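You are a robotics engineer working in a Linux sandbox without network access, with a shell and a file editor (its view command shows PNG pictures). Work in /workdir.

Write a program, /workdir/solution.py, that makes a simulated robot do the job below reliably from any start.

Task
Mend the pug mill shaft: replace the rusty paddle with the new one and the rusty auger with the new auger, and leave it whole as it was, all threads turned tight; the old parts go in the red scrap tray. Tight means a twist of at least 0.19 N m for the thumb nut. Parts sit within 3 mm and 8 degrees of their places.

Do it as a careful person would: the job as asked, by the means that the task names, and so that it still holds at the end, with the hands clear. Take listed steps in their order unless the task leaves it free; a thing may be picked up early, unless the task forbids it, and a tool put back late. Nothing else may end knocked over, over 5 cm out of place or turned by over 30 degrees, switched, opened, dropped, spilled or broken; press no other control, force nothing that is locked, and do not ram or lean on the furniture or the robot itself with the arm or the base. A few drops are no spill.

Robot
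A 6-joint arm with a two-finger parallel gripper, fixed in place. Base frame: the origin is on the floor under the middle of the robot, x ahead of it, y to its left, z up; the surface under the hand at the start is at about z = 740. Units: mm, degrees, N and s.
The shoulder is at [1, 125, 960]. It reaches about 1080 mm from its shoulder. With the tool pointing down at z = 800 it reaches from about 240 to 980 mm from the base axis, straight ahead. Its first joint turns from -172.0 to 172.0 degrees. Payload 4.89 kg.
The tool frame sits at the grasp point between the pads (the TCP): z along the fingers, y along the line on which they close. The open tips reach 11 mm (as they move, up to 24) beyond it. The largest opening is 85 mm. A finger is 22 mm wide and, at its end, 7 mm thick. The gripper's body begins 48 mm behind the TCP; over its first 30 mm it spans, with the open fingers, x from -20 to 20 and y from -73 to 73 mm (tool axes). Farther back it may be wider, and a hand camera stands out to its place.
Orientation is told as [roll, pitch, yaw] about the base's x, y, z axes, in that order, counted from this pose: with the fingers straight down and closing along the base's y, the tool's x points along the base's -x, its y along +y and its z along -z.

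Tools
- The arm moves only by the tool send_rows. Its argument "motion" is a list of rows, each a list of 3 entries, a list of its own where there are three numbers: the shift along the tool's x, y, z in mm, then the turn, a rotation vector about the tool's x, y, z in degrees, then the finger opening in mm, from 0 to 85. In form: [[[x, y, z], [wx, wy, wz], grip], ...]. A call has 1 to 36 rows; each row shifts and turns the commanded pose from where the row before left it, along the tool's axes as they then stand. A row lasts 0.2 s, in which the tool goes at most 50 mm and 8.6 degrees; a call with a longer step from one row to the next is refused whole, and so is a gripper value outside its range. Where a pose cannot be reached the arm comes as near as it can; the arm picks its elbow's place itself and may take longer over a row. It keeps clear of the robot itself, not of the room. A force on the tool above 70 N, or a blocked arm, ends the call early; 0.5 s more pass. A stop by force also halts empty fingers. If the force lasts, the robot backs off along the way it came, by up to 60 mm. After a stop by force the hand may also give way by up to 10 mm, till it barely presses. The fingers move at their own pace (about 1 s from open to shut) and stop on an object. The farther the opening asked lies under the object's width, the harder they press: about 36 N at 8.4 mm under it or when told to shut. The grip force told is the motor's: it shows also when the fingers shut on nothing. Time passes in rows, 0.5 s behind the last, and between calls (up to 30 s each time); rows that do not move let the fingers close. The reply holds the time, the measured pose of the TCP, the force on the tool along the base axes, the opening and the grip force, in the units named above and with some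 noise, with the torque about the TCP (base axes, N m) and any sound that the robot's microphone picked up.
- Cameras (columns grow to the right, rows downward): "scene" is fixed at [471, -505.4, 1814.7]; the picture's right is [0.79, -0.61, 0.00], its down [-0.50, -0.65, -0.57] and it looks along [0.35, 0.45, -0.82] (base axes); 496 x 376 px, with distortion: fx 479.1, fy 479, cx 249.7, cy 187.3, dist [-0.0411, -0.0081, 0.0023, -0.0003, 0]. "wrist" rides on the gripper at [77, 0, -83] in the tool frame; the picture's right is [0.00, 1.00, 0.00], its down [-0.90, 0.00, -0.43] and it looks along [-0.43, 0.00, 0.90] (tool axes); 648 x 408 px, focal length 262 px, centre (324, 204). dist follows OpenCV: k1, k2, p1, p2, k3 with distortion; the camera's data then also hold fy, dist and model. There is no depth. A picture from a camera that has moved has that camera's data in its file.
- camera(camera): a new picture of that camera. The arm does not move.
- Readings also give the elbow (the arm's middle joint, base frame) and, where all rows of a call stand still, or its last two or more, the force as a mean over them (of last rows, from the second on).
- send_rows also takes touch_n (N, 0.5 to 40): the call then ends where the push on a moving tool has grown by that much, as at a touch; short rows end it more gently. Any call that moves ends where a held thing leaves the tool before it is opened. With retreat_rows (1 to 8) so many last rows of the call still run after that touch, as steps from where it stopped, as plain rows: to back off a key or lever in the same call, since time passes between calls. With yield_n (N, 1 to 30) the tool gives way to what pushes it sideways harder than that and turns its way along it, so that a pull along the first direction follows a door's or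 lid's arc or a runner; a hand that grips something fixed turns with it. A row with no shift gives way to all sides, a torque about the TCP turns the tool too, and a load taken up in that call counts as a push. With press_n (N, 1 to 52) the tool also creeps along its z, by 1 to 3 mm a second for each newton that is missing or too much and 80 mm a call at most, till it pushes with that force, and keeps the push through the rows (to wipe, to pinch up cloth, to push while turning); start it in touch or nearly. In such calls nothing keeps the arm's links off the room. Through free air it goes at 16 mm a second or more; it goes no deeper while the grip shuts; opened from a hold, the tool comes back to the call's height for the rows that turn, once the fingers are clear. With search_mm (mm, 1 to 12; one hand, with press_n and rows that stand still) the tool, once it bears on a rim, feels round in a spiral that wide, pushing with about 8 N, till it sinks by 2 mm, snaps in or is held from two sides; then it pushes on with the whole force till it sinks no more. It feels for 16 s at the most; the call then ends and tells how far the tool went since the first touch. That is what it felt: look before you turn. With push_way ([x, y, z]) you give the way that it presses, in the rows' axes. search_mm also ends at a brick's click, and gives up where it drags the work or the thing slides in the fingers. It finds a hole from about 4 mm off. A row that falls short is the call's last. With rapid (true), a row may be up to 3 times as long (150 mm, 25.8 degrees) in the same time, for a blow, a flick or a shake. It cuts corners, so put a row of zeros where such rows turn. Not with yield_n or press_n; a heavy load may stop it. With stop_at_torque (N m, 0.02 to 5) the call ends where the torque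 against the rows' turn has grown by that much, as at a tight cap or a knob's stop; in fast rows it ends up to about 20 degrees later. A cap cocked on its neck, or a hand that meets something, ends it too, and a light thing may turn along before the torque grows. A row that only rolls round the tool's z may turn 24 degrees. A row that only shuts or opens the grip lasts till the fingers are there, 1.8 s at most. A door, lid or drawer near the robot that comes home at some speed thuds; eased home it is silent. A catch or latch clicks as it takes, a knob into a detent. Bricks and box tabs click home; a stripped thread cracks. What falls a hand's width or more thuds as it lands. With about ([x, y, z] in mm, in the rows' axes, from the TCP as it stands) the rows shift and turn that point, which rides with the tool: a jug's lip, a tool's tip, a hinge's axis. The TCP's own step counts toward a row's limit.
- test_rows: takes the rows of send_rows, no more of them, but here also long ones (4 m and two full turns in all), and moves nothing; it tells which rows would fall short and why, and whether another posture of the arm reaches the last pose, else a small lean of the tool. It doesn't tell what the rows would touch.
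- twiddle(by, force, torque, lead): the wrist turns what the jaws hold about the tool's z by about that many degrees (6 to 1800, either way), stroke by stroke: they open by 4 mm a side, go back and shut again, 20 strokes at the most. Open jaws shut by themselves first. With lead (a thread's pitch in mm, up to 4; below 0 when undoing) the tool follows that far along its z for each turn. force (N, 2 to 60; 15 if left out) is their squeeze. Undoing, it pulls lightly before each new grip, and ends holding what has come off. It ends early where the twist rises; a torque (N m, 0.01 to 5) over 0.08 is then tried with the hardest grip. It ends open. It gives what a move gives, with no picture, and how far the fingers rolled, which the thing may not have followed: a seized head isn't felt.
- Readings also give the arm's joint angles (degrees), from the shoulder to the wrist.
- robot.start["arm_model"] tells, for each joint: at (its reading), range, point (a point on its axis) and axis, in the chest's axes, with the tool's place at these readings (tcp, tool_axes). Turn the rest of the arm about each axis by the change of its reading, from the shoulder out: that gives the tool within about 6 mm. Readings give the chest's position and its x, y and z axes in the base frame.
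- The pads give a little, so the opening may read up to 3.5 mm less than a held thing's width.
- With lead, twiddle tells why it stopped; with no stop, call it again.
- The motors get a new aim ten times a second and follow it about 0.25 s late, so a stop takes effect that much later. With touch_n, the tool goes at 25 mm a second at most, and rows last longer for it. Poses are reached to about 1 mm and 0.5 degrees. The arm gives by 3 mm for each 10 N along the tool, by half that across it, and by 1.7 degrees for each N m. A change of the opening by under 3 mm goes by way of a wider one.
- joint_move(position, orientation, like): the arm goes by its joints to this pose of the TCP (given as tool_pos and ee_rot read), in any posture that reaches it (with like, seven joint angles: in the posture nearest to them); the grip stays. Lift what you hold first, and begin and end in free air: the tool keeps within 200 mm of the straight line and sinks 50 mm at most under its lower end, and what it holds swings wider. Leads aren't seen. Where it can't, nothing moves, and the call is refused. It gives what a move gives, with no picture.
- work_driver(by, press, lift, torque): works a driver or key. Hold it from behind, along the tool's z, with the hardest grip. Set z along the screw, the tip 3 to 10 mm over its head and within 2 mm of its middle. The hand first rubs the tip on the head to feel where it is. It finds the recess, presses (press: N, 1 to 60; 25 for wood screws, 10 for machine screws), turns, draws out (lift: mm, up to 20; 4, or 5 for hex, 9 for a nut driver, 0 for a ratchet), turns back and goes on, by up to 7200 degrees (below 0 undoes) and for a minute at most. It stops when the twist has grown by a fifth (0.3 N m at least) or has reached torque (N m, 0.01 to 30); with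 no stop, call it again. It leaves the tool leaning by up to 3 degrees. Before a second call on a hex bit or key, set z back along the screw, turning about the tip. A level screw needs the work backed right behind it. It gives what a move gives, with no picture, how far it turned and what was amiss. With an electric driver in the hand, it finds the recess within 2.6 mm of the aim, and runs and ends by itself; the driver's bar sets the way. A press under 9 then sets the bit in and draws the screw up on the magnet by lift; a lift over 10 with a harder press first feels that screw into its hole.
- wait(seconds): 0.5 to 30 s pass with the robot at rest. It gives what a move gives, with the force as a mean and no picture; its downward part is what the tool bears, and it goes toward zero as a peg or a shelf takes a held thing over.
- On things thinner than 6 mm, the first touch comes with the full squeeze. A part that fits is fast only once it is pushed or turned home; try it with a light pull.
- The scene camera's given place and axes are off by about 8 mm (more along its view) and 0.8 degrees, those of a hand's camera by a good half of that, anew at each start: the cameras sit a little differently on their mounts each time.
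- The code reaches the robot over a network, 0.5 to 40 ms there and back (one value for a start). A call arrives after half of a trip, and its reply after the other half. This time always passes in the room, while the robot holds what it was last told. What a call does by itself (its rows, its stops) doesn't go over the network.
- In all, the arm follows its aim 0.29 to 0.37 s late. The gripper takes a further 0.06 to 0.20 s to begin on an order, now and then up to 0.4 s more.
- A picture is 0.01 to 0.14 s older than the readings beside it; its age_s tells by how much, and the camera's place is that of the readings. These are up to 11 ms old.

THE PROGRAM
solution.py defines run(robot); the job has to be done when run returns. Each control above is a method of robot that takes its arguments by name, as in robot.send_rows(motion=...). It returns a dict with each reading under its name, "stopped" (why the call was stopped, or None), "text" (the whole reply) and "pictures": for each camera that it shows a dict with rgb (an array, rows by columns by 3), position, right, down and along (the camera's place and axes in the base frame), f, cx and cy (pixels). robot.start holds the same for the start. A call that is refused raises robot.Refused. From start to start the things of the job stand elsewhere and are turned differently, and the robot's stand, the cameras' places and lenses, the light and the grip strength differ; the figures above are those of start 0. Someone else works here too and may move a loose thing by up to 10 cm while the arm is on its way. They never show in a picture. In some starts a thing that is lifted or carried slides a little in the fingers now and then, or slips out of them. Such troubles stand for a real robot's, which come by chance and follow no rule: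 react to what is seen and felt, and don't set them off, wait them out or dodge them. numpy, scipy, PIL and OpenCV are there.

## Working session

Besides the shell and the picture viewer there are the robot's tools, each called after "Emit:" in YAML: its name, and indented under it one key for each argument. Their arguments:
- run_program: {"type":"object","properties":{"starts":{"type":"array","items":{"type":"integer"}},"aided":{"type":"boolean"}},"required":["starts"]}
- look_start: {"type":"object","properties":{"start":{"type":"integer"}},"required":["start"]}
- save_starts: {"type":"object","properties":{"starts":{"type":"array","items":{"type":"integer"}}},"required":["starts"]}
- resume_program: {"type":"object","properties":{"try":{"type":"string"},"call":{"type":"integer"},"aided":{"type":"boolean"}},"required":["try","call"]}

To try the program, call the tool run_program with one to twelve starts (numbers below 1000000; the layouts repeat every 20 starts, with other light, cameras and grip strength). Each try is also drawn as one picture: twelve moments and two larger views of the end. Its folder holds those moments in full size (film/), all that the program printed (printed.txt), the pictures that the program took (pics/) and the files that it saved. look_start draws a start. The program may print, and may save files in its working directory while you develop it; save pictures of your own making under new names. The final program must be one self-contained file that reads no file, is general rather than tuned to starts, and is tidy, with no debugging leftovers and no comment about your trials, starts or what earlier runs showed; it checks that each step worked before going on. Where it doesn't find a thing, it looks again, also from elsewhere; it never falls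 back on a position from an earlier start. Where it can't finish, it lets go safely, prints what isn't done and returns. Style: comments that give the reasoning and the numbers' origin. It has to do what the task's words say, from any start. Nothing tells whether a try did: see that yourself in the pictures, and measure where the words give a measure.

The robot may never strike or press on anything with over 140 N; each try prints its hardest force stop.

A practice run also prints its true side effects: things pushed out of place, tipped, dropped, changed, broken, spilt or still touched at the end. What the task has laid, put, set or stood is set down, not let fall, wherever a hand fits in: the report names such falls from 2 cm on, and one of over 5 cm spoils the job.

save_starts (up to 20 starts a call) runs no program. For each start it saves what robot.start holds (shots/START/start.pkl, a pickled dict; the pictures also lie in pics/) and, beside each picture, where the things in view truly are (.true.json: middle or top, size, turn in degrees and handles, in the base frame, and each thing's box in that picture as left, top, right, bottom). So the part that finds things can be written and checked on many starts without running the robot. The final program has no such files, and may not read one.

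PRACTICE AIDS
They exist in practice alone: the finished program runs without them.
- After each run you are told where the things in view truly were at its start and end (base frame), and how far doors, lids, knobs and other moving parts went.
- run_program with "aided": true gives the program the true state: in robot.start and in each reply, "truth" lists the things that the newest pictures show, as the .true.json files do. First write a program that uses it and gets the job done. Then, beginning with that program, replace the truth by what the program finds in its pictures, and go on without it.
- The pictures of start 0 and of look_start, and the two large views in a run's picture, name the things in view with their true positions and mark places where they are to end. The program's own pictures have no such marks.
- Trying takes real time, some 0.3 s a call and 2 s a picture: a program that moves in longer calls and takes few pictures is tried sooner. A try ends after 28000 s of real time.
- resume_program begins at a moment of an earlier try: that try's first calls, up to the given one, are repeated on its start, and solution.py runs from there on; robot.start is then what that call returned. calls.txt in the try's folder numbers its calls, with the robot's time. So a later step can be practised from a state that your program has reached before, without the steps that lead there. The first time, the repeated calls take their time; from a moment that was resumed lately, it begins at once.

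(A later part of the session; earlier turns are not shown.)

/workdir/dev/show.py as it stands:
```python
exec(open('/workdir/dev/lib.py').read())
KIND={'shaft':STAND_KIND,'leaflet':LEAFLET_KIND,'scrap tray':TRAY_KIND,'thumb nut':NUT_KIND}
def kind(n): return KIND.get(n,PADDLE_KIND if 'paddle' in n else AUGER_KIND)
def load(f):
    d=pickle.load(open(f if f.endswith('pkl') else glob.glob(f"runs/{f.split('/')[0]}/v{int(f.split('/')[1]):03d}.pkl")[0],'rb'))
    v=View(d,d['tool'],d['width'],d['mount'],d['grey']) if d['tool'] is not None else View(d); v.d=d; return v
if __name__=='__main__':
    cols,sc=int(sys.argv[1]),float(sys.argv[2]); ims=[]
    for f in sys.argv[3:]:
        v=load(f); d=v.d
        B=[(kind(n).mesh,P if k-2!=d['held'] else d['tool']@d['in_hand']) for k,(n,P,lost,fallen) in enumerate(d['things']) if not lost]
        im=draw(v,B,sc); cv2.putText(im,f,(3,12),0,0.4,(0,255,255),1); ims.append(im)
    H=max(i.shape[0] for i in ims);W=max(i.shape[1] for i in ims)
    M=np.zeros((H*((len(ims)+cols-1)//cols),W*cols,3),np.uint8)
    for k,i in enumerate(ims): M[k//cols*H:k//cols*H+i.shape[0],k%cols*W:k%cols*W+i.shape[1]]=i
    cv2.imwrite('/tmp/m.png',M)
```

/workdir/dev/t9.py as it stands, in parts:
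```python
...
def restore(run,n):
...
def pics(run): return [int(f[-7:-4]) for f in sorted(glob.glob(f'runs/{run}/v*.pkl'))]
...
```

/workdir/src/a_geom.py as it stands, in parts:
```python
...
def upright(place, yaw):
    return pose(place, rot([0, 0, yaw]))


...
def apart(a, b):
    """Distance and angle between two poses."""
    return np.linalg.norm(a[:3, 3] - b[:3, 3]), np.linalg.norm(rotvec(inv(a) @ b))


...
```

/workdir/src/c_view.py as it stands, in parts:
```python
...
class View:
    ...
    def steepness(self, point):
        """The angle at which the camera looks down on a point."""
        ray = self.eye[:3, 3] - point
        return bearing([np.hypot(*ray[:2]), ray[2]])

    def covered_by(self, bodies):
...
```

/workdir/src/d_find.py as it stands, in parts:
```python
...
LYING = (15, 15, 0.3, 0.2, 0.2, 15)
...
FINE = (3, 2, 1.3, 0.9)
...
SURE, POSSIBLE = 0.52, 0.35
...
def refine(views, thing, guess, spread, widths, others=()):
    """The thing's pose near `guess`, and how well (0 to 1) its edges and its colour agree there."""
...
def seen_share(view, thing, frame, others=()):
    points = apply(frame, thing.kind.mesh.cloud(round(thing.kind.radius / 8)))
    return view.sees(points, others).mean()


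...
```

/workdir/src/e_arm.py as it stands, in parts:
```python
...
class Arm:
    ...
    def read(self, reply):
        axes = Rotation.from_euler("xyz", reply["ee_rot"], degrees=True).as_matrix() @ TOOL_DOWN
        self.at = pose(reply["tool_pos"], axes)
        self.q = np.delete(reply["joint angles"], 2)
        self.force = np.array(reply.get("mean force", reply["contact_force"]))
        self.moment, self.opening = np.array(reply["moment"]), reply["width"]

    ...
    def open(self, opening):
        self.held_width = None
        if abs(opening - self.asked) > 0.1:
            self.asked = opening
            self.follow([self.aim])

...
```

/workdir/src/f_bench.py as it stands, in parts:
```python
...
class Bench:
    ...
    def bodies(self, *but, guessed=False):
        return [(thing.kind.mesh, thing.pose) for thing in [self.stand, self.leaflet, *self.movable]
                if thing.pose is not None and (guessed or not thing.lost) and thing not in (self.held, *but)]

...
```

```bash
cd /workdir; grep -v '^    #' runs/013_start14/log.txt | tail -32 | cut -c1-220; echo; grep -v '^    #' runs/013_start15/log.txt | cut -c1-170 | sed -n 60,150p
```

```text
  -> reach cpu 0.1 thumb nut: [350.3 800.1 963.4] yaw -135.0 tilt 0.0  ERR [0.3 0.1 0.4] yaw -0.0 truetilt 0 lean 0
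[448s #241] nut_holds
  -> nut_holds cpu 0.0 True
[508s #267] nip_up
  -> nip_up cpu 0.0 True
[511s #271] let_go
[514s #274] check_work
[524s #280] sits_right  new paddle
  -> sits_right cpu 0.0 True new paddle score 0.74 off [-0.3 -0.1 -0.2] [ 0.1  0.1 -0. ]
[524s #280] sits_right  good paddle
  -> sits_right cpu 0.0 True good paddle score 0.78 off [-0.2  0.1  0.2] [0.1 0.1 0.4]
[524s #280] sits_right  new auger
  -> sits_right cpu 0.1 True new auger score 0.65 off [-0.1  0.  -0.1] [-0.4  0.2  1.1]
[524s #280] sits_right  thumb nut
  -> sits_right cpu 0.0 True thumb nut score 0.72 off [ 0.1 -0.   0.4] [0.1 0.1 0.2]
[524s #280] locate scrap tray
!!! [526s #281] SETBACK there is no place to look from
[526s #281] locate scrap tray
[526s #281] overview  
!!! [531s #284] SETBACK there is no place to look from
[531s #284] locate scrap tray
[531s #284] overview  
!!! [534s #286] SETBACK there is no place to look from
[534s #286] locate scrap tray
[534s #286] overview  
!!! [536s #288] SETBACK there is no place to look from
[536s #288] locate scrap tray
[536s #288] overview  
!!! [538s #290] SETBACK there is no place to look from
[538s #290] withdraw
[538s #290] overview 
end t 542.0 calls 293 pics 37 cpu 30

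[214s #103] put table_places
[214s #103] choose good paddle  <lambda>
  -> choose cpu 0.0 grip lean 42 goal [588.3  50.4 740.8] yaw -175 tilt 0
  -> in hand slid [-0.1  0.3 -0.1] [-0.2 -0.2  0.1] good paddle: [543.6  44.8 850.5] yaw -174.9 tilt 0.3  ERR [0.6 0.8 0.5] yaw 0.1 truetilt 0
[222s #106] occupied  good paddle 
  -> occupied cpu 0.1 False 0.0
[222s #106] touch_down 
  -> touch_down cpu 0.0 True off [ 0.9 -0.6  0.4]
[229s #109] let_go
[233s #112] move rusty paddle tray_places
[233s #112] choose rusty paddle  <lambda>
  -> choose cpu 1.2 grip lean 42 goal [612.2 495.9 745. ] yaw -165 tilt 0
[233s #112] reach rusty paddle 
  -> reach cpu 0.2 rusty paddle: [813.3 318.5 850.8] yaw 134.9 tilt 0.0  ERR [0.3 0.5 0.8] yaw -0.1 truetilt 0 lean 42
[249s #118] lift
  -> in hand slid [-0.1  0.5  0.3] [-0.1  0.1 -0. ] rusty paddle: [813.9 319.8 993.7] yaw 134.9 tilt 0.2  ERR [ 0.9 -0.2  0.7] yaw -0.1 truetilt 0
[256s #121] put tray_places
[256s #121] choose rusty paddle  <lambda>
  -> choose cpu 0.6 grip lean 42 goal [612.2 495.9 745. ] yaw -165 tilt 0
  -> in hand slid [-0.1 -0.3  0.7] [-0.2 -0.2 -0.3] rusty paddle: [565.6 485.6 855.3] yaw -164.9 tilt 0.1  ERR [0.6 0.6 0.3] yaw 0.1 truetilt 0
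[262s #124] touch_down 
  -> touch_down cpu 0.0 True off [-0.2  1.2 -0.4]
[271s #127] let_go
[275s #130] move new paddle shaft_places
[275s #130] locate new paddle
  -> locate cpu 0.7 new paddle: [872.5  18.7 754.9] yaw 137.7 tilt 0.0  ERR [ 0.5 -0.3  0.9] yaw -0.3 truetilt 0
[285s #134] move new paddle shaft_places
[285s #134] choose new paddle  <lambda>
  -> choose cpu 0.0 None
[285s #134] choose new paddle  <lambda>
  -> choose cpu 0.0 grip lean 20 goal [463.3 318.5 740.8] yaw -145 tilt 0
[285s #134] reach new paddle 
  -> reach cpu 0.1 new paddle: [872.5  19.1 754.7] yaw 137.8 tilt 0.0  ERR [0.5 0.1 0.7] yaw -0.2 truetilt 0 lean 20
[300s #144] lift
[302s #145] put table_places
[302s #145] choose new paddle  <lambda>
  -> choose cpu 0.0 grip lean 20 goal [463.3 318.5 740.8] yaw -145 tilt 0
  -> in hand slid [-0.1 -0.7 -0.3] [ 0.3  0.1 -0.2] new paddle: [444.  304.4 865.1] yaw -145.4 tilt 0.4  ERR [0.  0.4 1.1] yaw -0.4 truetilt 0
[309s #148] occupied  new paddle 
  -> occupied cpu 0.0 False 0.0
[309s #148] touch_down 
  -> touch_down cpu 0.0 True off [1.9 1.1 0.4]
[318s #151] let_go
[322s #154] move new paddle shaft_places
[322s #154] locate new paddle
  -> locate cpu 0.3 new paddle: [465.3 319.2 754.8] yaw -145.6 tilt 0.0  ERR [0.3 0.2 0.8] yaw -0.6 truetilt 0
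[326s #158] move new paddle shaft_places
[326s #158] choose new paddle  <lambda>
  -> choose cpu 0.0 grip lean 42 goal [813.3 318.5 836.8] yaw 135 tilt 0
[326s #158] reach new paddle 
  -> reach cpu 0.2 new paddle: [465.3 319.5 754.7] yaw -145.6 tilt 0.0  ERR [0.3 0.5 0.7] yaw -0.6 truetilt 0 lean 42
[340s #168] lift
[342s #169] put shaft_places
[342s #169] choose new paddle  <lambda>
  -> choose cpu 0.0 grip lean 42 goal [813.3 318.5 836.8] yaw 135 tilt 0
  -> in hand slid [-0.4  0.1  0.1] [-0.3 -0.3 -0.5] new paddle: [813.3 318.6 995.8] yaw 135.5 tilt 0.1  ERR [1.3 0.6 0.8] yaw 0.5 truetilt 0
[349s #172] slide_home 
  -> slide_home cpu 0.0 True off [ 1.3 -0.   0.2]
[369s #185] let_go
[374s #190] sits_right  new paddle
  -> sits_right cpu 0.0 True new paddle score 0.75 off [ 0.  -0.1 -0.3] [-0.4  0.1 -0.8]
[374s #190] move good paddle shaft_places
[374s #190] locate good paddle
  -> locate cpu 0.4 good paddle: [589.3  49.2 754.9] yaw -175.4 tilt 0.0  ERR [0.3 0.2 0.9] yaw -0.4 truetilt 0
[382s #194] move good paddle shaft_places
[382s #194] choose good paddle  <lambda>
  -> choose cpu 0.0 grip lean 42 goal [813.3 318.5 864.8] yaw -135 tilt 0
[382s #194] reach good paddle 
  -> reach cpu 0.1 good paddle: [589.4  49.2 754.3] yaw -175.3 tilt 0.0  ERR [0.4 0.2 0.3] yaw -0.3 truetilt 0 lean 42
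[396s #204] lift
[398s #205] put shaft_places
[398s #205] choose good paddle  <lambda>
  -> choose cpu 0.0 grip lean 42 goal [813.3 318.5 864.8] yaw -135 tilt 0
  -> in hand slid [-0.5  0.8 -0.4] [-0.2  0.2 -0.3] good paddle: [813.2 318.5 995.8] yaw -134.7 tilt 0.3  ERR [0.2 0.5 0.8] yaw 0.3 truetilt 0
[404s #208] slide_home 
  -> slide_home cpu 0.0 True off [0.  0.4 0.2]
[427s #224] let_go
[432s #229] sits_right  good paddle
  -> sits_right cpu 0.0 True good paddle score 0.58 off [ 0.  -0.  -0.4] [-0.  -0.3 -0.6]
[432s #229] move new auger shaft_places
[432s #229] locate new auger
  -> locate cpu 0.3 new auger: [758.8 123.6 767.7] yaw -175.3 tilt 0.1  ERR [-0.2  0.6  0.7] yaw -0.3 truetilt 0
[439s #233] move new auger shaft_places
[439s #233] choose new auger  <lambda>
  -> choose cpu 0.0 grip lean 0 goal [813.3 318.5 892.8] yaw 135 tilt 0
[439s #233] reach new auger 
  -> reach cpu 0.1 new auger: [758.8 123.5 767.5] yaw -175.0 tilt 0.1  ERR [-0.2  0.5  0.5] yaw -0.0 truetilt 0 lean 0
[451s #243] lift
[454s #244] put shaft_places
[454s #244] choose new auger  <lambda>
  -> choose cpu 0.0 grip lean 0 goal [813.3 318.5 892.8] yaw 135 tilt 0
```

```bash
cd /workdir; grep -h "sits_right cpu" runs/013*/log.txt | awk '{print $5,$6,$7,$9}' | sort | awk '{k=$1" "$2" "$3; a[k]=a[k]" "$4} END{for(k in a) print k, a[k]}'; grep "occupied cpu" runs/013*/log.txt | awk '{print $6,$7}' | cut -c1-12 | tr '\n' ';'; echo; grep "refresh \(LOST\|MOVED\)\|SETBACK" runs/013*/log.txt | cut -c1-200; tail -qn1 runs/013*/log.txt
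```

```text
True thumb nut  0.66 0.66 0.67 0.70 0.72 0.72 0.76 0.76 0.77 0.78 0.79 0.80 0.82 0.83 0.84 0.85 0.91
True good paddle  0.58 0.61 0.68 0.68 0.70 0.70 0.70 0.71 0.72 0.75 0.76 0.77 0.78 0.79 0.79 0.81 0.82
True new auger  0.57 0.57 0.58 0.64 0.65 0.65 0.65 0.68 0.69 0.81 0.83 0.83 0.87 0.87 0.88 0.88 0.88
True new paddle  0.60 0.66 0.67 0.68 0.74 0.74 0.74 0.75 0.75 0.75 0.76 0.76 0.78 0.78 0.78 0.78 0.80
False 0.0;False 0.0;False 0.0;False 0.0;False 0.0;False 0.0;False 0.0;False 0.0;False 0.0;False 0.0;False 0.0;False 0.0;False 0.0;False 0.0;False 0.0;False 0.0;False 0.0;
runs/013_start0/log.txt:!!! [121s #52] SETBACK it left the fingers
runs/013_start0/log.txt:  -> refresh MOVED 4 scrap tray: [796.3 408.8 744.2] yaw 90.2 tilt 0.0  ERR [-3.7 -1.2  0.2] yaw 0.2 truetilt None
runs/013_start0/log.txt:  -> refresh MOVED 4 scrap tray: [800.7 408.5 744.2] yaw 90.0 tilt 0.0  ERR [ 0.7 -1.5  0.2] yaw 0.0 truetilt None
runs/013_start14/log.txt:  -> refresh MOVED 4 scrap tray: [ 39.8 797.2 745. ] yaw 0.2 tilt 0.1  ERR [-0.2 -2.8  1. ] yaw 0.2 truetilt None
runs/013_start14/log.txt:  -> refresh MOVED 4 scrap tray: [ 41.3 801.2 745. ] yaw -0.1 tilt 0.1  ERR [1.3 1.2 1. ] yaw -0.1 truetilt None
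runs/013_start14/log.txt:!!! [526s #281] SETBACK there is no place to look from
runs/013_start14/log.txt:!!! [531s #284] SETBACK there is no place to look from
runs/013_start14/log.txt:!!! [534s #286] SETBACK there is no place to look from
runs/013_start14/log.txt:!!! [536s #288] SETBACK there is no place to look from
runs/013_start14/log.txt:!!! [538s #290] SETBACK there is no place to look from
runs/013_start15/log.txt:  -> refresh MOVED 5 scrap tray: [592.3 536.1 745. ] yaw 135.0 tilt 0.2  ERR [-1.7 -1.9  1. ] yaw 0.0 truetilt None
runs/013_start15/log.txt:  -> refresh MOVED 10 scrap tray: [602.5 534.8 745. ] yaw 44.9 tilt 0.1  ERR [ 8.5 -3.2  1. ] yaw 89.9 truetilt None
runs/013_start15/log.txt:  -> refresh MOVED 8 scrap tray: [595.9 538.5 745. ] yaw 135.0 tilt 0.1  ERR [1.9 0.5 1. ] yaw -0.0 truetilt None
runs/013_start21/log.txt:!!! [196s #91] SETBACK it left the fingers
runs/013_start21/log.txt:  -> refresh MOVED 5 rusty paddle: [132.8 907.9 758.5] yaw 74.7 tilt 0.0  ERR [ 0.8 -1.1  0.5] yaw -0.3 truetilt 0
runs/013_start23/log.txt:  -> refresh MOVED 7 scrap tray: [174.7 954.8 744.6] yaw -133.9 tilt 0.1  ERR [ 4.7 -7.2  0.6] yaw -88.9 truetilt None
runs/013_start23/log.txt:  -> refresh MOVED 8 scrap tray: [180.5 960.  744.6] yaw 44.7 tilt 0.0  ERR [10.5 -2.   0.6] yaw 89.7 truetilt None
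runs/013_start23/log.txt:!!! [336s #168] SETBACK the good paddle has moved
runs/013_start23/log.txt:  -> refresh MOVED 55 good paddle: [198.  643.  754.5] yaw 75.2 tilt 0.0  ERR [-0.   0.   0.5] yaw 0.2 truetilt 0
runs/013_start23/log.txt:!!! [358s #180] SETBACK it left the fingers
runs/013_start23/log.txt:  -> refresh MOVED 11 scrap tray: [170.2 959.8 744.6] yaw 134.5 tilt 0.1  ERR [ 0.2 -2.2  0.6] yaw -0.5 truetilt None
runs/013_start24/log.txt:  -> refresh MOVED 5 scrap tray: [797.3 358.9 745. ] yaw 89.8 tilt 0.1  ERR [-2.7 -1.1  1. ] yaw -0.2 truetilt None
runs/013_start24/log.txt:  -> refresh MOVED 5 scrap tray: [801.8 359.4 745.1] yaw 90.0 tilt 0.0  ERR [ 1.8 -0.6  1.1] yaw 0.0 truetilt None
runs/013_start24/log.txt:!!! [322s #158] SETBACK the good paddle has moved
runs/013_start24/log.txt:  -> refresh MOVED 99 good paddle: [ 494.7 -145.7  754.9] yaw 166.5 tilt 0.0  ERR [0.7 0.3 0.9] yaw 0.5 truetilt 0
runs/013_start9/log.txt:  -> refresh MOVED 9 scrap tray: [ 818.7 -321.3  743.9] yaw 134.6 tilt 0.1  ERR [ -1.3 -10.3  -0.1] yaw 89.6 truetilt None
runs/013_start9/log.txt:  -> refresh LOST scrap tray
runs/013_start9/log.txt:  -> refresh MOVED 10 scrap tray: [ 820.  -311.8  743.9] yaw -134.8 tilt 0.2  ERR [ 0.  -0.8 -0.1] yaw 0.2 truetilt None
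runs/013_start9/log.txt:!!! [354s #173] SETBACK the good paddle has moved
runs/013_start9/log.txt:  -> refresh MOVED 82 good paddle: [ 674.2 -213.1  753.8] yaw 167.0 tilt 0.0  ERR [-0.8 -0.1 -0.2] yaw 0.0 truetilt 0
end t 616.7 calls 314 pics 38 cpu 34
end t 542.0 calls 293 pics 37 cpu 30
end t 700.1 calls 394 pics 51 cpu 45
end t 604.0 calls 318 pics 38 cpu 32
end t 556.2 calls 293 pics 36 cpu 29
end t 632.5 calls 329 pics 44 cpu 51
end t 578.0 calls 303 pics 38 cpu 30
end t 615.2 calls 322 pics 42 cpu 33
```

```bash
cd /workdir; grep -v '^    #' runs/013_start15/log.txt | cut -c1-170 | sed -n '150,260p' | grep -v "choose"; cat dev/t9.py; cat dev/t7.py; cat dev/lib.py | head -60
```

```text
  -> in hand slid [ 0.6  0.9 -0.5] [-0.3 -0.2 -0.1] new auger: [ 812.   319.1 1009.1] yaw 135.1 tilt 0.6  ERR [0.  0.1 1.1] yaw 0.1 truetilt 0
[459s #247] slide_home 
  -> slide_home cpu 0.0 True off [0.3 0.3 0.7]
[474s #258] let_go
[478s #263] sits_right  new auger
  -> sits_right cpu 0.0 True new auger score 0.81 off [ 0.1 -0.1 -0.2] [-0.1 -0.1  0. ]
[478s #263] move thumb nut shaft_places
[478s #263] locate thumb nut
  -> locate cpu 0.2 thumb nut: [596.  239.3 749.4] yaw 47.8 tilt 0.0  ERR [0.  0.3 1.4] yaw -0.0 truetilt 0
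[485s #267] move thumb nut shaft_places
[485s #267] reach thumb nut 
  -> reach cpu 0.1 thumb nut: [595.7 239.4 749.7] yaw 47.8 tilt 0.0  ERR [-0.3  0.4  1.7] yaw -0.0 truetilt 0 lean 0
[496s #274] lift
[499s #275] put shaft_places
  -> in hand slid [-0.9  0.1  0.4] [0.  0.2 0.1] thumb nut: [814.8 319.2 989. ] yaw 74.6 tilt 0.3  ERR [0.8 1.2 1. ] yaw -0.0 truetilt 0
  -> refresh MOVED 8 scrap tray: [595.9 538.5 745. ] yaw 135.0 tilt 0.1  ERR [1.9 0.5 1. ] yaw -0.0 truetilt None
  -> in hand slid [-0.   0.1  0.3] [ 0.  -0.  -0.2] thumb nut: [814.1 318.8 989.1] yaw 74.7 tilt 0.3  ERR [1.1 0.8 0.1] yaw -0.0 truetilt 0
[506s #281] slip_nut_on 
  -> slip_nut_on cpu 0.0 True off [0.4 0.5 7.4]
[513s #286] let_go
[518s #291] sits_right  thumb nut
  -> sits_right cpu 0.0 True thumb nut score 0.78 off [-0.1  0.   0.7] [-0.3 -0.2 -0.1]
[518s #291] tighten
[518s #291] reach thumb nut 
  -> reach cpu 0.1 thumb nut: [813.3 318.5 963.3] yaw 177.5 tilt 0.0  ERR [0.3 0.5 0.3] yaw 0.0 truetilt 0 lean 0
[536s #300] nut_holds
  -> nut_holds cpu 0.0 True
[598s #326] nip_up
  -> nip_up cpu 0.0 True
[604s #333] let_go
[608s #336] check_work
[618s #342] sits_right  new paddle
  -> sits_right cpu 0.0 True new paddle score 0.66 off [-0.3 -0.2 -0.5] [ 0.2  0.2 -1.2]
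[618s #342] sits_right  good paddle
  -> sits_right cpu 0.0 True good paddle score 0.70 off [-0.2  0.  -0.2] [ 0.1 -0.1 -0.2]
[618s #342] sits_right  new auger
  -> sits_right cpu 0.1 True new auger score 0.57 off [ 0.   0.  -0.6] [-0.1 -0.1 -0.5]
[618s #342] sits_right  thumb nut
  -> sits_right cpu 0.0 True thumb nut score 0.66 off [-0.  -0.   0.3] [0.2 0.2 0.1]
[618s #342] locate scrap tray
  -> locate cpu 1.7 scrap tray: [592.7 536.5 745.3] yaw 135.0 tilt 0.1  ERR [-1.3 -1.5  1.3] yaw -0.0 truetilt None
[625s #346] locate rusty auger
  -> locate cpu 0.9 rusty auger: [606.2 583.4 771.8] yaw -135.7 tilt 0.1  ERR [0.2 0.4 0.8] yaw -0.7 truetilt 0
[629s #349] locate rusty paddle
  -> locate cpu 0.9 rusty paddle: [611.1 496.9 759. ] yaw -165.2 tilt 0.1  ERR [ 0.1 -0.1  1. ] yaw -0.2 truetilt 0
[632s #352] overview 
[636s #355] move rusty auger tray_places
[636s #355] locate rusty auger
  -> locate cpu 1.1 rusty auger: [606.1 583.5 771.7] yaw -135.5 tilt 0.1  ERR [0.1 0.5 0.7] yaw -0.5 truetilt 0
[641s #358] move rusty auger tray_places
[641s #358] reach rusty auger 
  -> reach cpu 0.1 rusty auger: [606.3 583.4 771.6] yaw -135.4 tilt 0.0  ERR [0.3 0.4 0.6] yaw -0.4 truetilt 0 lean 0
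[652s #365] lift
[655s #366] put tray_places
  -> in hand slid [-0.2 -0.1 -0.5] [ 0.4 -0.1 -0.1] rusty auger: [586.9 584.2 886. ] yaw -135.3 tilt 0.8  ERR [-0.1  0.2  1. ] yaw -0.3 truetilt 0
[657s #369] touch_down 
  -> touch_down cpu 0.0 True off [ 0.1 -0.5 -0.2]
[666s #372] let_go
[669s #375] check_work
[680s #381] sits_right  new paddle
  -> sits_right cpu 0.1 True new paddle score 0.68 off [-0.4 -0.1 -0.6] [ 0.2  0.1 -1. ]
[680s #381] sits_right  good paddle
  -> sits_right cpu 0.0 True good paddle score 0.70 off [-0.   0.1 -0.5] [ 0.1 -0.2 -0.1]
[680s #381] sits_right  new auger
  -> sits_right cpu 0.1 True new auger score 0.57 off [-0.2 -0.  -0.5] [-0.2  0.   0.7]
[680s #381] sits_right  thumb nut
  -> sits_right cpu 0.0 True thumb nut score 0.67 off [-0. -0. -0.] [ 0.   0.2 -0.2]
[680s #381] locate scrap tray
  -> locate cpu 2.6 scrap tray: [592.5 536.2 745.5] yaw 135.0 tilt 0.2  ERR [-1.5 -1.8  1.5] yaw -0.0 truetilt None
[687s #385] locate rusty auger
  -> locate cpu 1.1 rusty auger: [588.  583.4 772.2] yaw -135.5 tilt 0.1  ERR [0.  0.4 1.2] yaw -0.5 truetilt 0
[692s #388] locate rusty paddle
  -> locate cpu 1.4 rusty paddle: [611.4 496.9 759. ] yaw -165.2 tilt 0.1  ERR [ 0.4 -0.1  1. ] yaw -0.2 truetilt 0
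[695s #391] overview 
end t 700.1 calls 394 pics 51 cpu 45
exec(open('/workdir/dev/show.py').read().split("if __name__")[0])
class R: pass
def restore(run,n):
    s=int(run.split('start')[1])%20; r=R(); r.start=pickle.load(open(f'shots/{s}/start.pkl','rb')); j=Job(r)
    v=load(f'{run}/{n}'); d=v.d; j.mount,j.grey,j.table=d['mount'],d['grey'],d['table']
    for t,(nm,P,lost,fallen) in zip([j.stand,j.leaflet,*j.movable],d['things']): t.pose,t.lost,t.fallen=P,lost,fallen
    j.stack=[j.movable[k] for k in d['stack']]
    if d['held'] is not None: j.held=j.movable[d['held']]; j.in_hand=j.as_gripped=d['in_hand']
    j.arm.aim=j.arm.at=d['tool']; j.arm.q=j.arm.kinematics.joints(d['tool']); j.arm.opening=d['width']
    j.plan_view=load(sorted(glob.glob(f'runs/{run}/v*.pkl'))[0])
    return j,v
def pics(run): return [int(f[-7:-4]) for f in sorted(glob.glob(f'runs/{run}/v*.pkl'))]
if __name__=='__main__':
    ims=[]
    for run in sys.argv[1:]:
        j,v=restore(run,pics(run)[6]); pv=j.plan_view
        im=pv.rgb[...,::-1].astype(np.uint8).copy(); im[pv.busy]=(255,0,255)
        for c,sp in j.free_spots(j.new_paddle): cv2.circle(im,tuple(pv.project(sp).astype(int)),3,(0,255,0),-1)
        ims.append(im)
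    cv2.imwrite('/tmp/m.png',np.vstack([np.hstack(ims[k:k+2]) for k in range(0,len(ims),2)]))
# planning-only check on the true layouts
exec(open('/workdir/dev/t5.py').read().split("if __name__")[0])
class R: pass
def setup(s,rng=None):
    d=pickle.load(open(f'shots/{s}/start.pkl','rb')); T=truth(s); r=R(); r.start=d
    j=Job(r); j.stand.stands_at(T['stand']); j.stack_up(2); j.leaflet.stands_at(T['leaflet']@pose([15,35,0]))
    j.tray.stands_at(T.get('tray',T['stand']@pose([-310,0,0]))); j.new_auger.stands_at(T['auger']); j.new_paddle.stands_at(T['paddle'])
    pl=R(); pl.clutter=lambda spot,r: float(np.hypot(*(spot-j.on_shaft(0))[:2])>280); j.plans=[pl]
    j.rows=0
    def follow(poses,**k):
        for a,b in zip([j.arm.aim,*poses],poses):
            dd,an=apart(a,b); assert dd<=50 and an<=8.6,(dd,an)
        j.rows+=len(poses)
        if poses: j.arm.aim=j.arm.at=poses[-1]; j.arm.q=j.arm.kinematics.joints(poses[-1]); assert j.arm.q is not None
        j.arm.opening=max(j.arm.asked,36); return True
    j.arm.follow=follow; j.picture=lambda:None
    return j
def put(j,T): j.arm.aim=j.arm.at=T; j.arm.q=j.arm.kinematics.joints(T)
def sim(j,thing,places):
    t0=time.time(); grips=j.usable_grips(thing); out=''
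    for where in [j.righting_places] if thing.fallen else [places,j.table_places]:
        c=j.choose(thing,grips if thing.fallen else grips[:12],where(thing))
        if c: break
    if not c: return f'{thing.name}: NO GRIP({len(grips)})'
    g,goal=c; room=j.room(thing)
    out=f'{thing.name[:9]}>{where.__name__[:3]} l{180-tilt_of(g):.0f} c{j.crowding(room,thing,thing.pose,g,16):.1f}/{j.crowding(room,thing,goal,g,8):.1f}'+(f' t{tilt_of(goal):.0f}' if thing.fallen else '')
    try:
        j.travel(j.arm.kinematics.behind(thing.pose@g)); put(j,shifted(thing.pose@g,UP*j.rise(thing.pose))); j.held,j.in_hand=thing,inv(g); j.arm.asked=j.arm.opening=36
        if thing in j.stack: j.stack.remove(thing)
        j.travel(shifted(goal@g,UP*j.rise(goal)))
    except Setback as e: out+=' NOWAY'+('held' if j.held else '')
    j.held=None; thing.pose=goal; put(j,j.arm.kinematics.behind(goal@g)); j.arm.asked=j.arm.opening=85
    if where==j.shaft_places: j.stack.append(thing)
    if time.time()-t0>3: out+=f' {time.time()-t0:.0f}s'
    if where!=places and not thing.fallen: out+=' !! '+sim(j,thing,places)
    return out
if __name__=='__main__':
  for s in map(int,sys.argv[1:]):
    j=setup(s); j.overview(j.on_shaft(0)); o=[]
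    for turn, lean in ((-120, 15), (-45, 45), (45, 45), (120, 15)):
        j.look_at(j.on_shaft(150), 250, lean, turn, but=[j.stand, *j.stack]); o.append(f'{wrap(bearing(j.arm.at[:3,1])-90-bearing(j.on_shaft(0))):.0f}/{180-tilt_of(j.arm.at):.0f}')
    top=j.stack[3]
    ra=j.reach; j.reach=lambda t,g: j.travel(j.arm.kinematics.behind(t.pose@g)); j.reach_nut(-1); j.reach=ra
    for th,pl in ((j.nut,j.table_places),(j.old_auger,j.tray_places),(top,j.table_places),(j.old_paddle,j.tray_places),(j.new_paddle,j.shaft_places),(top,j.shaft_places),(j.new_auger,j.shaft_places),(j.nut,j.shaft_places)):
        if th not in j.stack: j.look_at(th.middle,190+th.kind.radius,but=[th])
        o.append(sim(j,th,pl))
        if "NO" in o[-1]: break
    print(s,j.rows,' | '.join(o),flush=True)
import pickle,json,glob,sys,time
for f in sorted(glob.glob('/workdir/src/*.py')): exec(compile(open(f).read(),f,'exec'))
np.set_printoptions(precision=2,suppress=True,linewidth=200)
def draw(v,B,sc=1.5,others=()):
    im=v.rgb[...,::-1].copy(); B=list(B)
    im=cv2.resize(im,None,fx=sc,fy=sc,interpolation=cv2.INTER_CUBIC).clip(0,255).astype(np.uint8)
    for k,(m,T) in enumerate(B):
        for x,y in v.project(apply(T,v.edge_points(m,T,B[:k]+B[k+1:]+list(others),4)[0])): cv2.circle(im,(int(((x+.5)*sc-.5)*16),int(((y+.5)*sc-.5)*16)),10,(0,255,0),-1,cv2.LINE_AA,4)
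    return im
```

```bash
cd /workdir; cat dev/show.py; cat > dev/t11.py <<'E'
exec(open('/workdir/dev/t9.py').read().split("\nif __name__")[0])
for run in sys.argv[1:]:
    for n in pics(run)[5:]:
        j,v=restore(run,n)
        if v.tool is None or j.tray.pose is None: continue
        t=[t for t in v.d['truth'] or [] if t['name']=='red scrap tray']
        if not t: continue
        t=t[0]; c=np.array(t.get('centre',t.get('top'))); P=upright([c[0],c[1],j.table],t['yaw'])
        if j.held is not None: v.free &= ~v.covered_by([(j.held.kind.mesh, v.tool @ j.in_hand)])
        o=j.bodies(j.tray); sh=seen_share(v,j.tray,P,o)
        if sh<0.25 or v.steepness(c)<25: continue
        a=refine([v],j.tray,P,LYING,FINE,o); b=refine([v],j.tray,P@upright((0,0,0),90),LYING,FINE,o)
        print(run,n,f'share {sh:.2f} dist {np.linalg.norm(v.eye[:3,3]-c):.0f} steep {v.steepness(c):.0f} true {a[1]:.2f} e{apart(a[0],P)[0]:.1f} alt {b[1]:.2f} e{apart(b[0],P)[0]:.1f}', '<<<<' if b[1]>a[1]-0.05 or a[1]<SURE else '')
E
python dev/t11.py 013_start15 013_start23 013_start9
```

```text
exec(open('/workdir/dev/lib.py').read())
KIND={'shaft':STAND_KIND,'leaflet':LEAFLET_KIND,'scrap tray':TRAY_KIND,'thumb nut':NUT_KIND}
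def kind(n): return KIND.get(n,PADDLE_KIND if 'paddle' in n else AUGER_KIND)
def load(f):
    d=pickle.load(open(f if f.endswith('pkl') else glob.glob(f"runs/{f.split('/')[0]}/v{int(f.split('/')[1]):03d}.pkl")[0],'rb'))
    v=View(d,d['tool'],d['width'],d['mount'],d['grey']) if d['tool'] is not None else View(d); v.d=d; return v
if __name__=='__main__':
    cols,sc=int(sys.argv[1]),float(sys.argv[2]); ims=[]
    for f in sys.argv[3:]:
        v=load(f); d=v.d
        B=[(kind(n).mesh,P if k-2!=d['held'] else d['tool']@d['in_hand']) for k,(n,P,lost,fallen) in enumerate(d['things']) if not lost]
        im=draw(v,B,sc); cv2.putText(im,f,(3,12),0,0.4,(0,255,255),1); ims.append(im)
    H=max(i.shape[0] for i in ims);W=max(i.shape[1] for i in ims)
    M=np.zeros((H*((len(ims)+cols-1)//cols),W*cols,3),np.uint8)
    for k,i in enumerate(ims): M[k//cols*H:k//cols*H+i.shape[0],k%cols*W:k%cols*W+i.shape[1]]=i
    cv2.imwrite('/tmp/m.png',M)
013_start15 58 share 0.59 dist 505 steep 43 true 0.65 e2.8 alt 0.60 e8.6 
013_start15 61 share 0.55 dist 396 steep 34 true 0.61 e3.0 alt 0.67 e9.0 <<<<
013_start15 64 share 0.55 dist 397 steep 34 true 0.60 e2.6 alt 0.66 e9.2 <<<<
013_start15 80 share 0.66 dist 251 steep 82 true 0.44 e3.7 alt 0.29 e4.2 <<<<
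013_start15 86 share 0.67 dist 250 steep 82 true 0.43 e2.3 alt 0.28 e4.1 <<<<
013_start15 124 share 0.70 dist 208 steep 39 true 0.46 e3.7 alt 0.24 e0.9 <<<<
013_start15 148 share 0.26 dist 413 steep 26 true 0.62 e1.7 alt 0.56 e8.8 
013_start15 158 share 0.33 dist 402 steep 39 true 0.82 e3.2 alt 0.82 e9.1 <<<<
013_start15 229 share 0.28 dist 406 steep 30 true 0.72 e1.0 alt 0.73 e8.5 <<<<
013_start15 270 share 0.26 dist 361 steep 28 true 0.62 e2.7 alt 0.39 e3.8 
013_start15 278 share 0.57 dist 458 steep 48 true 0.69 e1.9 alt 0.62 e7.2 
013_start15 281 share 0.56 dist 458 steep 48 true 0.70 e2.2 alt 0.62 e7.4 
013_start15 291 share 0.76 dist 492 steep 51 true 0.64 e2.2 alt 0.39 e6.4 
013_start15 342 share 0.74 dist 510 steep 29 true 0.74 e2.9 alt 0.45 e7.3 
013_start15 346 share 0.81 dist 290 steep 75 true 0.58 e2.0 alt 0.40 e2.9 
013_start15 349 share 0.93 dist 251 steep 83 true 0.51 e1.0 alt 0.23 e1.9 <<<<
013_start15 352 share 0.80 dist 272 steep 70 true 0.57 e2.2 alt 0.36 e6.7 
013_start15 355 share 0.81 dist 549 steep 58 true 0.66 e2.2 alt 0.56 e8.2 
013_start15 358 share 0.93 dist 251 steep 82 true 0.51 e1.1 alt 0.26 e3.6 <<<<
013_start15 361 share 0.67 dist 209 steep 78 true 0.41 e4.9 alt 0.35 e6.4 <<<<
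013_start15 369 share 0.64 dist 255 steep 77 true 0.51 e0.8 alt 0.29 e4.5 <<<<
013_start15 381 share 0.75 dist 506 steep 30 true 0.72 e3.0 alt 0.54 e8.5 
013_start15 385 share 0.81 dist 291 steep 75 true 0.57 e2.3 alt 0.37 e0.5 
013_start15 388 share 0.92 dist 253 steep 79 true 0.52 e0.9 alt 0.26 e2.7 
013_start15 391 share 0.81 dist 268 steep 71 true 0.53 e1.7 alt 0.31 e4.6 
013_start15 394 share 0.80 dist 548 steep 58 true 0.68 e2.3 alt 0.58 e8.0 
013_start23 55 share 0.95 dist 473 steep 47 true 0.53 e2.8 alt 0.50 e7.8 <<<<
013_start23 75 share 0.61 dist 257 steep 62 true 0.46 e1.1 alt 0.37 e7.5 <<<<
013_start23 108 share 0.41 dist 509 steep 33 true 0.78 e2.7 alt 0.65 e9.4 
013_start23 111 share 0.72 dist 228 steep 38 true 0.41 e3.2 alt 0.40 e5.3 <<<<
013_start23 135 share 0.46 dist 508 steep 33 true 0.77 e2.8 alt 0.62 e8.7 
013_start23 138 share 0.47 dist 508 steep 33 true 0.77 e2.7 alt 0.60 e8.4 
013_start23 140 share 0.48 dist 508 steep 33 true 0.77 e2.7 alt 0.61 e8.4 
013_start23 184 share 0.74 dist 672 steep 44 true 0.71 e2.2 alt 0.57 e8.9 
013_start23 218 share 0.25 dist 412 steep 31 true 0.83 e1.2 alt 0.83 e8.2 <<<<
013_start23 247 share 0.62 dist 522 steep 43 true 0.79 e2.7 alt 0.66 e9.6 
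013_start23 263 share 0.80 dist 485 steep 45 true 0.60 e1.2 alt 0.50 e8.6 
013_start23 271 share 0.81 dist 517 steep 48 true 0.65 e2.1 alt 0.50 e8.5 
013_start23 316 share 0.52 dist 574 steep 26 true 0.83 e5.6 alt 0.74 e6.8 
013_start23 320 share 0.78 dist 293 steep 56 true 0.59 e1.0 alt 0.47 e6.8 
013_start23 323 share 0.91 dist 261 steep 57 true 0.56 e1.5 alt 0.40 e3.5 
013_start23 326 share 0.86 dist 262 steep 57 true 0.61 e1.2 alt 0.38 e1.6 
013_start23 329 share 0.69 dist 620 steep 49 true 0.77 e3.2 alt 0.64 e8.8 
013_start9 58 share 0.98 dist 498 steep 45 true 0.58 e2.6 alt 0.48 e7.5 
013_start9 61 share 0.27 dist 454 steep 30 true 0.72 e4.7 alt 0.66 e5.8 
013_start9 74 share 0.33 dist 535 steep 45 true 0.72 e9.7 alt 0.73 e7.8 <<<<
013_start9 77 share 0.59 dist 268 steep 71 true 0.49 e1.3 alt 0.39 e4.7 <<<<
013_start9 115 share 0.59 dist 219 steep 39 true 0.50 e2.5 alt 0.28 e4.6 <<<<
013_start9 138 share 0.47 dist 510 steep 33 true 0.72 e2.5 alt 0.65 e10.4 
013_start9 141 share 0.42 dist 511 steep 33 true 0.74 e2.4 alt 0.69 e10.3 
013_start9 161 share 0.90 dist 265 steep 73 true 0.51 e0.9 alt 0.38 e5.4 <<<<
013_start9 164 share 0.82 dist 502 steep 69 true 0.76 e0.7 alt 0.67 e7.3 
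013_start9 167 share 0.81 dist 295 steep 77 true 0.59 e0.8 alt 0.45 e6.2 
013_start9 170 share 0.37 dist 407 steep 39 true 0.79 e2.5 alt 0.79 e8.5 <<<<
013_start9 176 share 0.38 dist 407 steep 39 true 0.78 e2.6 alt 0.78 e8.1 <<<<
013_start9 204 share 0.33 dist 408 steep 31 true 0.68 e0.9 alt 0.69 e9.8 <<<<
013_start9 237 share 0.61 dist 522 steep 43 true 0.73 e3.2 alt 0.63 e9.4 
013_start9 254 share 0.62 dist 460 steep 49 true 0.65 e1.3 alt 0.56 e7.9 
013_start9 265 share 0.77 dist 494 steep 52 true 0.66 e0.8 alt 0.44 e3.8 
013_start9 309 share 0.78 dist 561 steep 27 true 0.77 e2.2 alt 0.58 e7.2 
013_start9 313 share 0.81 dist 294 steep 75 true 0.60 e0.8 alt 0.34 e3.8 
013_start9 316 share 0.89 dist 267 steep 71 true 0.50 e1.7 alt 0.44 e6.6 <<<<
013_start9 319 share 0.85 dist 264 steep 79 true 0.51 e1.2 alt 0.35 e5.5 <<<<
013_start9 322 share 0.79 dist 597 steep 52 true 0.72 e1.3 alt 0.66 e7.8 
```

```bash
cd /workdir; python dev/show.py 2 1.5 013_start15/80 013_start15/349 013_start23/111 013_start9/313; cat dev/shapefit.py | head -50; grep -m1 -A12 '"red scrap tray"' shots/0/pics/*wrist*.true.json | tr -d '\n ' | cut -c1-400
```

```text
import sys,pickle,glob,json
exec(open('src/a_geom.py').read())
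np.set_printoptions(precision=2,suppress=True,linewidth=200)
P0=dict(hr=18,bore=9,bw0=10,bw1=15,bx1=50,bx2=61,bx3=66,bw3=11,bt=3,bp=30,bz=14,
  ar=18,abore=9,fr=46,f0=5,f1=29,ft=1.2,ah=54,nr=18,n0=3,n1=17,nc=8,nz=947,nh=4,
  pw=70,pw2=70,pt=8,sw=8,s1=938,s2=944,sw2=5.5,sr=3.5,s3=966,tx=92,ty=87,tz=30,tx0=84,ty0=79,
  cx=0,cy=0,cz=0,wx=0,wy=0,wz=0,df=0)
try: P0.update(json.load(open('dev/shape.json')))
except Exception: pass
def solids(p):
    g=type('o',(),p)
    hub=lambda r,b,h:[circle(r,0),circle(r,h),square(b,h),square(b,0),circle(r,0)]
    def blade(turn):
        return [apply(pose([0,0,g.bz],rot([0,0,turn])@rot([g.bp,0,0])),[[x,w,g.bt],[x,-w,g.bt],[x,-w,-g.bt],[x,w,-g.bt]]) for x,w in((14,g.bw0),(g.bx1,g.bw1),(g.bx2,g.bw1),(g.bx3,g.bw3))]
    def flight(turn):
        return [apply(upright([0,0,g.f0+(g.f1-g.f0)*k/16],turn+180*k/16),[[17,0,-g.ft],[g.fr,0,-g.ft],[g.fr,0,g.ft],[17,0,g.ft]]) for k in range(17)]
    return dict(paddle=[hub(g.hr,g.bore,28),blade(0),blade(180)],auger=[hub(g.ar,g.abore,g.ah),flight(0),flight(180)],
      nut=[np.array([circle(g.nh,0),circle(g.nc,0),circle(g.nc,g.n0),circle(g.nr,g.n0),circle(g.nr,g.n1),circle(g.nh,g.n1),circle(g.nh,0)])],
      plate=[[oblong(g.pw,g.pw2,0),oblong(g.pw,g.pw2,g.pt)]],
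      shaft=[[oblong(g.sw,g.sw,40),oblong(g.sw,g.sw,g.s1-740),oblong(g.sw2,g.sw2,g.s2-740)],[circle(g.sr,g.s2-741,16),circle(g.sr,g.s3-740,16)]],
      tray=[[oblong(g.tx0,g.ty0,0),oblong(g.tx,g.ty,g.tz)]])
names=list(P0)
S=np.array([800,100,0])
base=[('plate',upright(S+[0,0,740],-90)),('shaft',upright(S+[0,0,740],-90)),('tray',upright([800,410,740],-90)),('paddle',upright([683,-99,740],152)),('auger',upright([915,-47,740],-73))]+[('paddle',upright(S+[0,0,780+28*k],-90+90*(k%2))) for k in range(4)]
full=base+[('auger',upright(S+[0,0,892],-90)),('nut',upright(S+[0,0,947],-90))]
views=[(f'runs/002_start0/{n}.pkl',full) for n in 'a0 a1 a2 a3 a4 p0 p1 g0 g1 c0'.split()]+[('runs/003_start0/n0.pkl',full)]+[(f'runs/004_start0/{n}.pkl',base) for n in ('sh0','sh1')]+[(f'runs/005_start0/{n}.pkl',base) for n in ('pad_pre','pad_at','pad_held','aug_down')]
extra=['px','py','pa','gx','gy','ga']
for e in extra: P0.setdefault(e,0)
names=list(P0)
def bodies(p,bl):
    bl=list(bl); bl[3]=('paddle',upright([683+p['px'],-99+p['py'],740],152+p['pa'])); bl[4]=('auger',upright([915+p['gx'],-47+p['gy'],740],-73+p['ga'])); return bl
def cam(p,pic):
    return pose(pic['position'],Rotation.from_matrix(np.array([pic['right'],pic['down'],pic['along']]).T).as_matrix())@pose([p['cx'],p['cy'],p['cz']],rot([p['wx'],p['wy'],p['wz']]))
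def proj(p,pic,X):
    c=apply(inv(cam(p,pic)),X); return c[:,:2]/np.maximum(c[:,2:],1)*(pic['f']+p['df'])+[pic['cx']-.5,pic['cy']-.5]
pics=[pickle.load(open(f,'rb')) for f,_ in views]
for pic in pics:
    pic['im']=cv2.GaussianBlur(pic['rgb'].astype(np.float32),(0,0),0.6)
    dark=cv2.morphologyEx((pic['rgb'].max(2)<42).astype(np.uint8),cv2.MORPH_OPEN,np.ones((7,7))); dark[:230]=0
    pic['bad']=cv2.dilate(dark,np.ones((19,19)))>0
def samples(p,pic,bl):
    M={k:Mesh(*v) for k,v in solids(p).items()}
    eye=cam(p,pic)[:3,3]; out=[]; bl=bodies(p,bl)
    for k,T in bl:
        m=M[k];E=m.outline(apply(inv(T),eye)); W=apply(T,m.corners); uv=proj(p,pic,W)
        L=np.linalg.norm(uv[E[:,0]]-uv[E[:,1]],axis=1); n=np.clip(np.round(L/3),0,100).astype(int); n[(L>1)&(n==0)]=1
        e=np.repeat(np.arange(len(E)),n); t=np.concatenate([(np.arange(q)+.5)/max(q,1) for q in n])[:,None]
        i,j=E[e].T; X=W[i]*(1-t)+W[j]*t; u=proj(p,pic,X)
        ok=(u[:,0]>4)&(u[:,0]<643)&(u[:,1]>4)&(u[:,1]<403)
        ok[ok]&=~pic['bad'][u[ok,1].astype(int),u[ok,0].astype(int)]
{"time_s":0.0,"things":[{"name":"paddle","centre":[800.0,100.0,794.0],"size":[132.0,36.0,28.0],"yaw":-90.0,"tilt":0,"foot_top_z":[780.0,808.0],"box":[227,282,277,296]},{"name":"paddle","centre":[800.0,100.0,822.0],"size":[132.0,36.0,28.0],"yaw":0.0,"tilt":0,"foot_top_z":[808.0,836.0],"box":[240,276,257,315]},{"name":"paddle","centre":[683.0,-99.0,754.0],"size":[132.0,36.0,28.0],"yaw":152.0,"tilt":
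```

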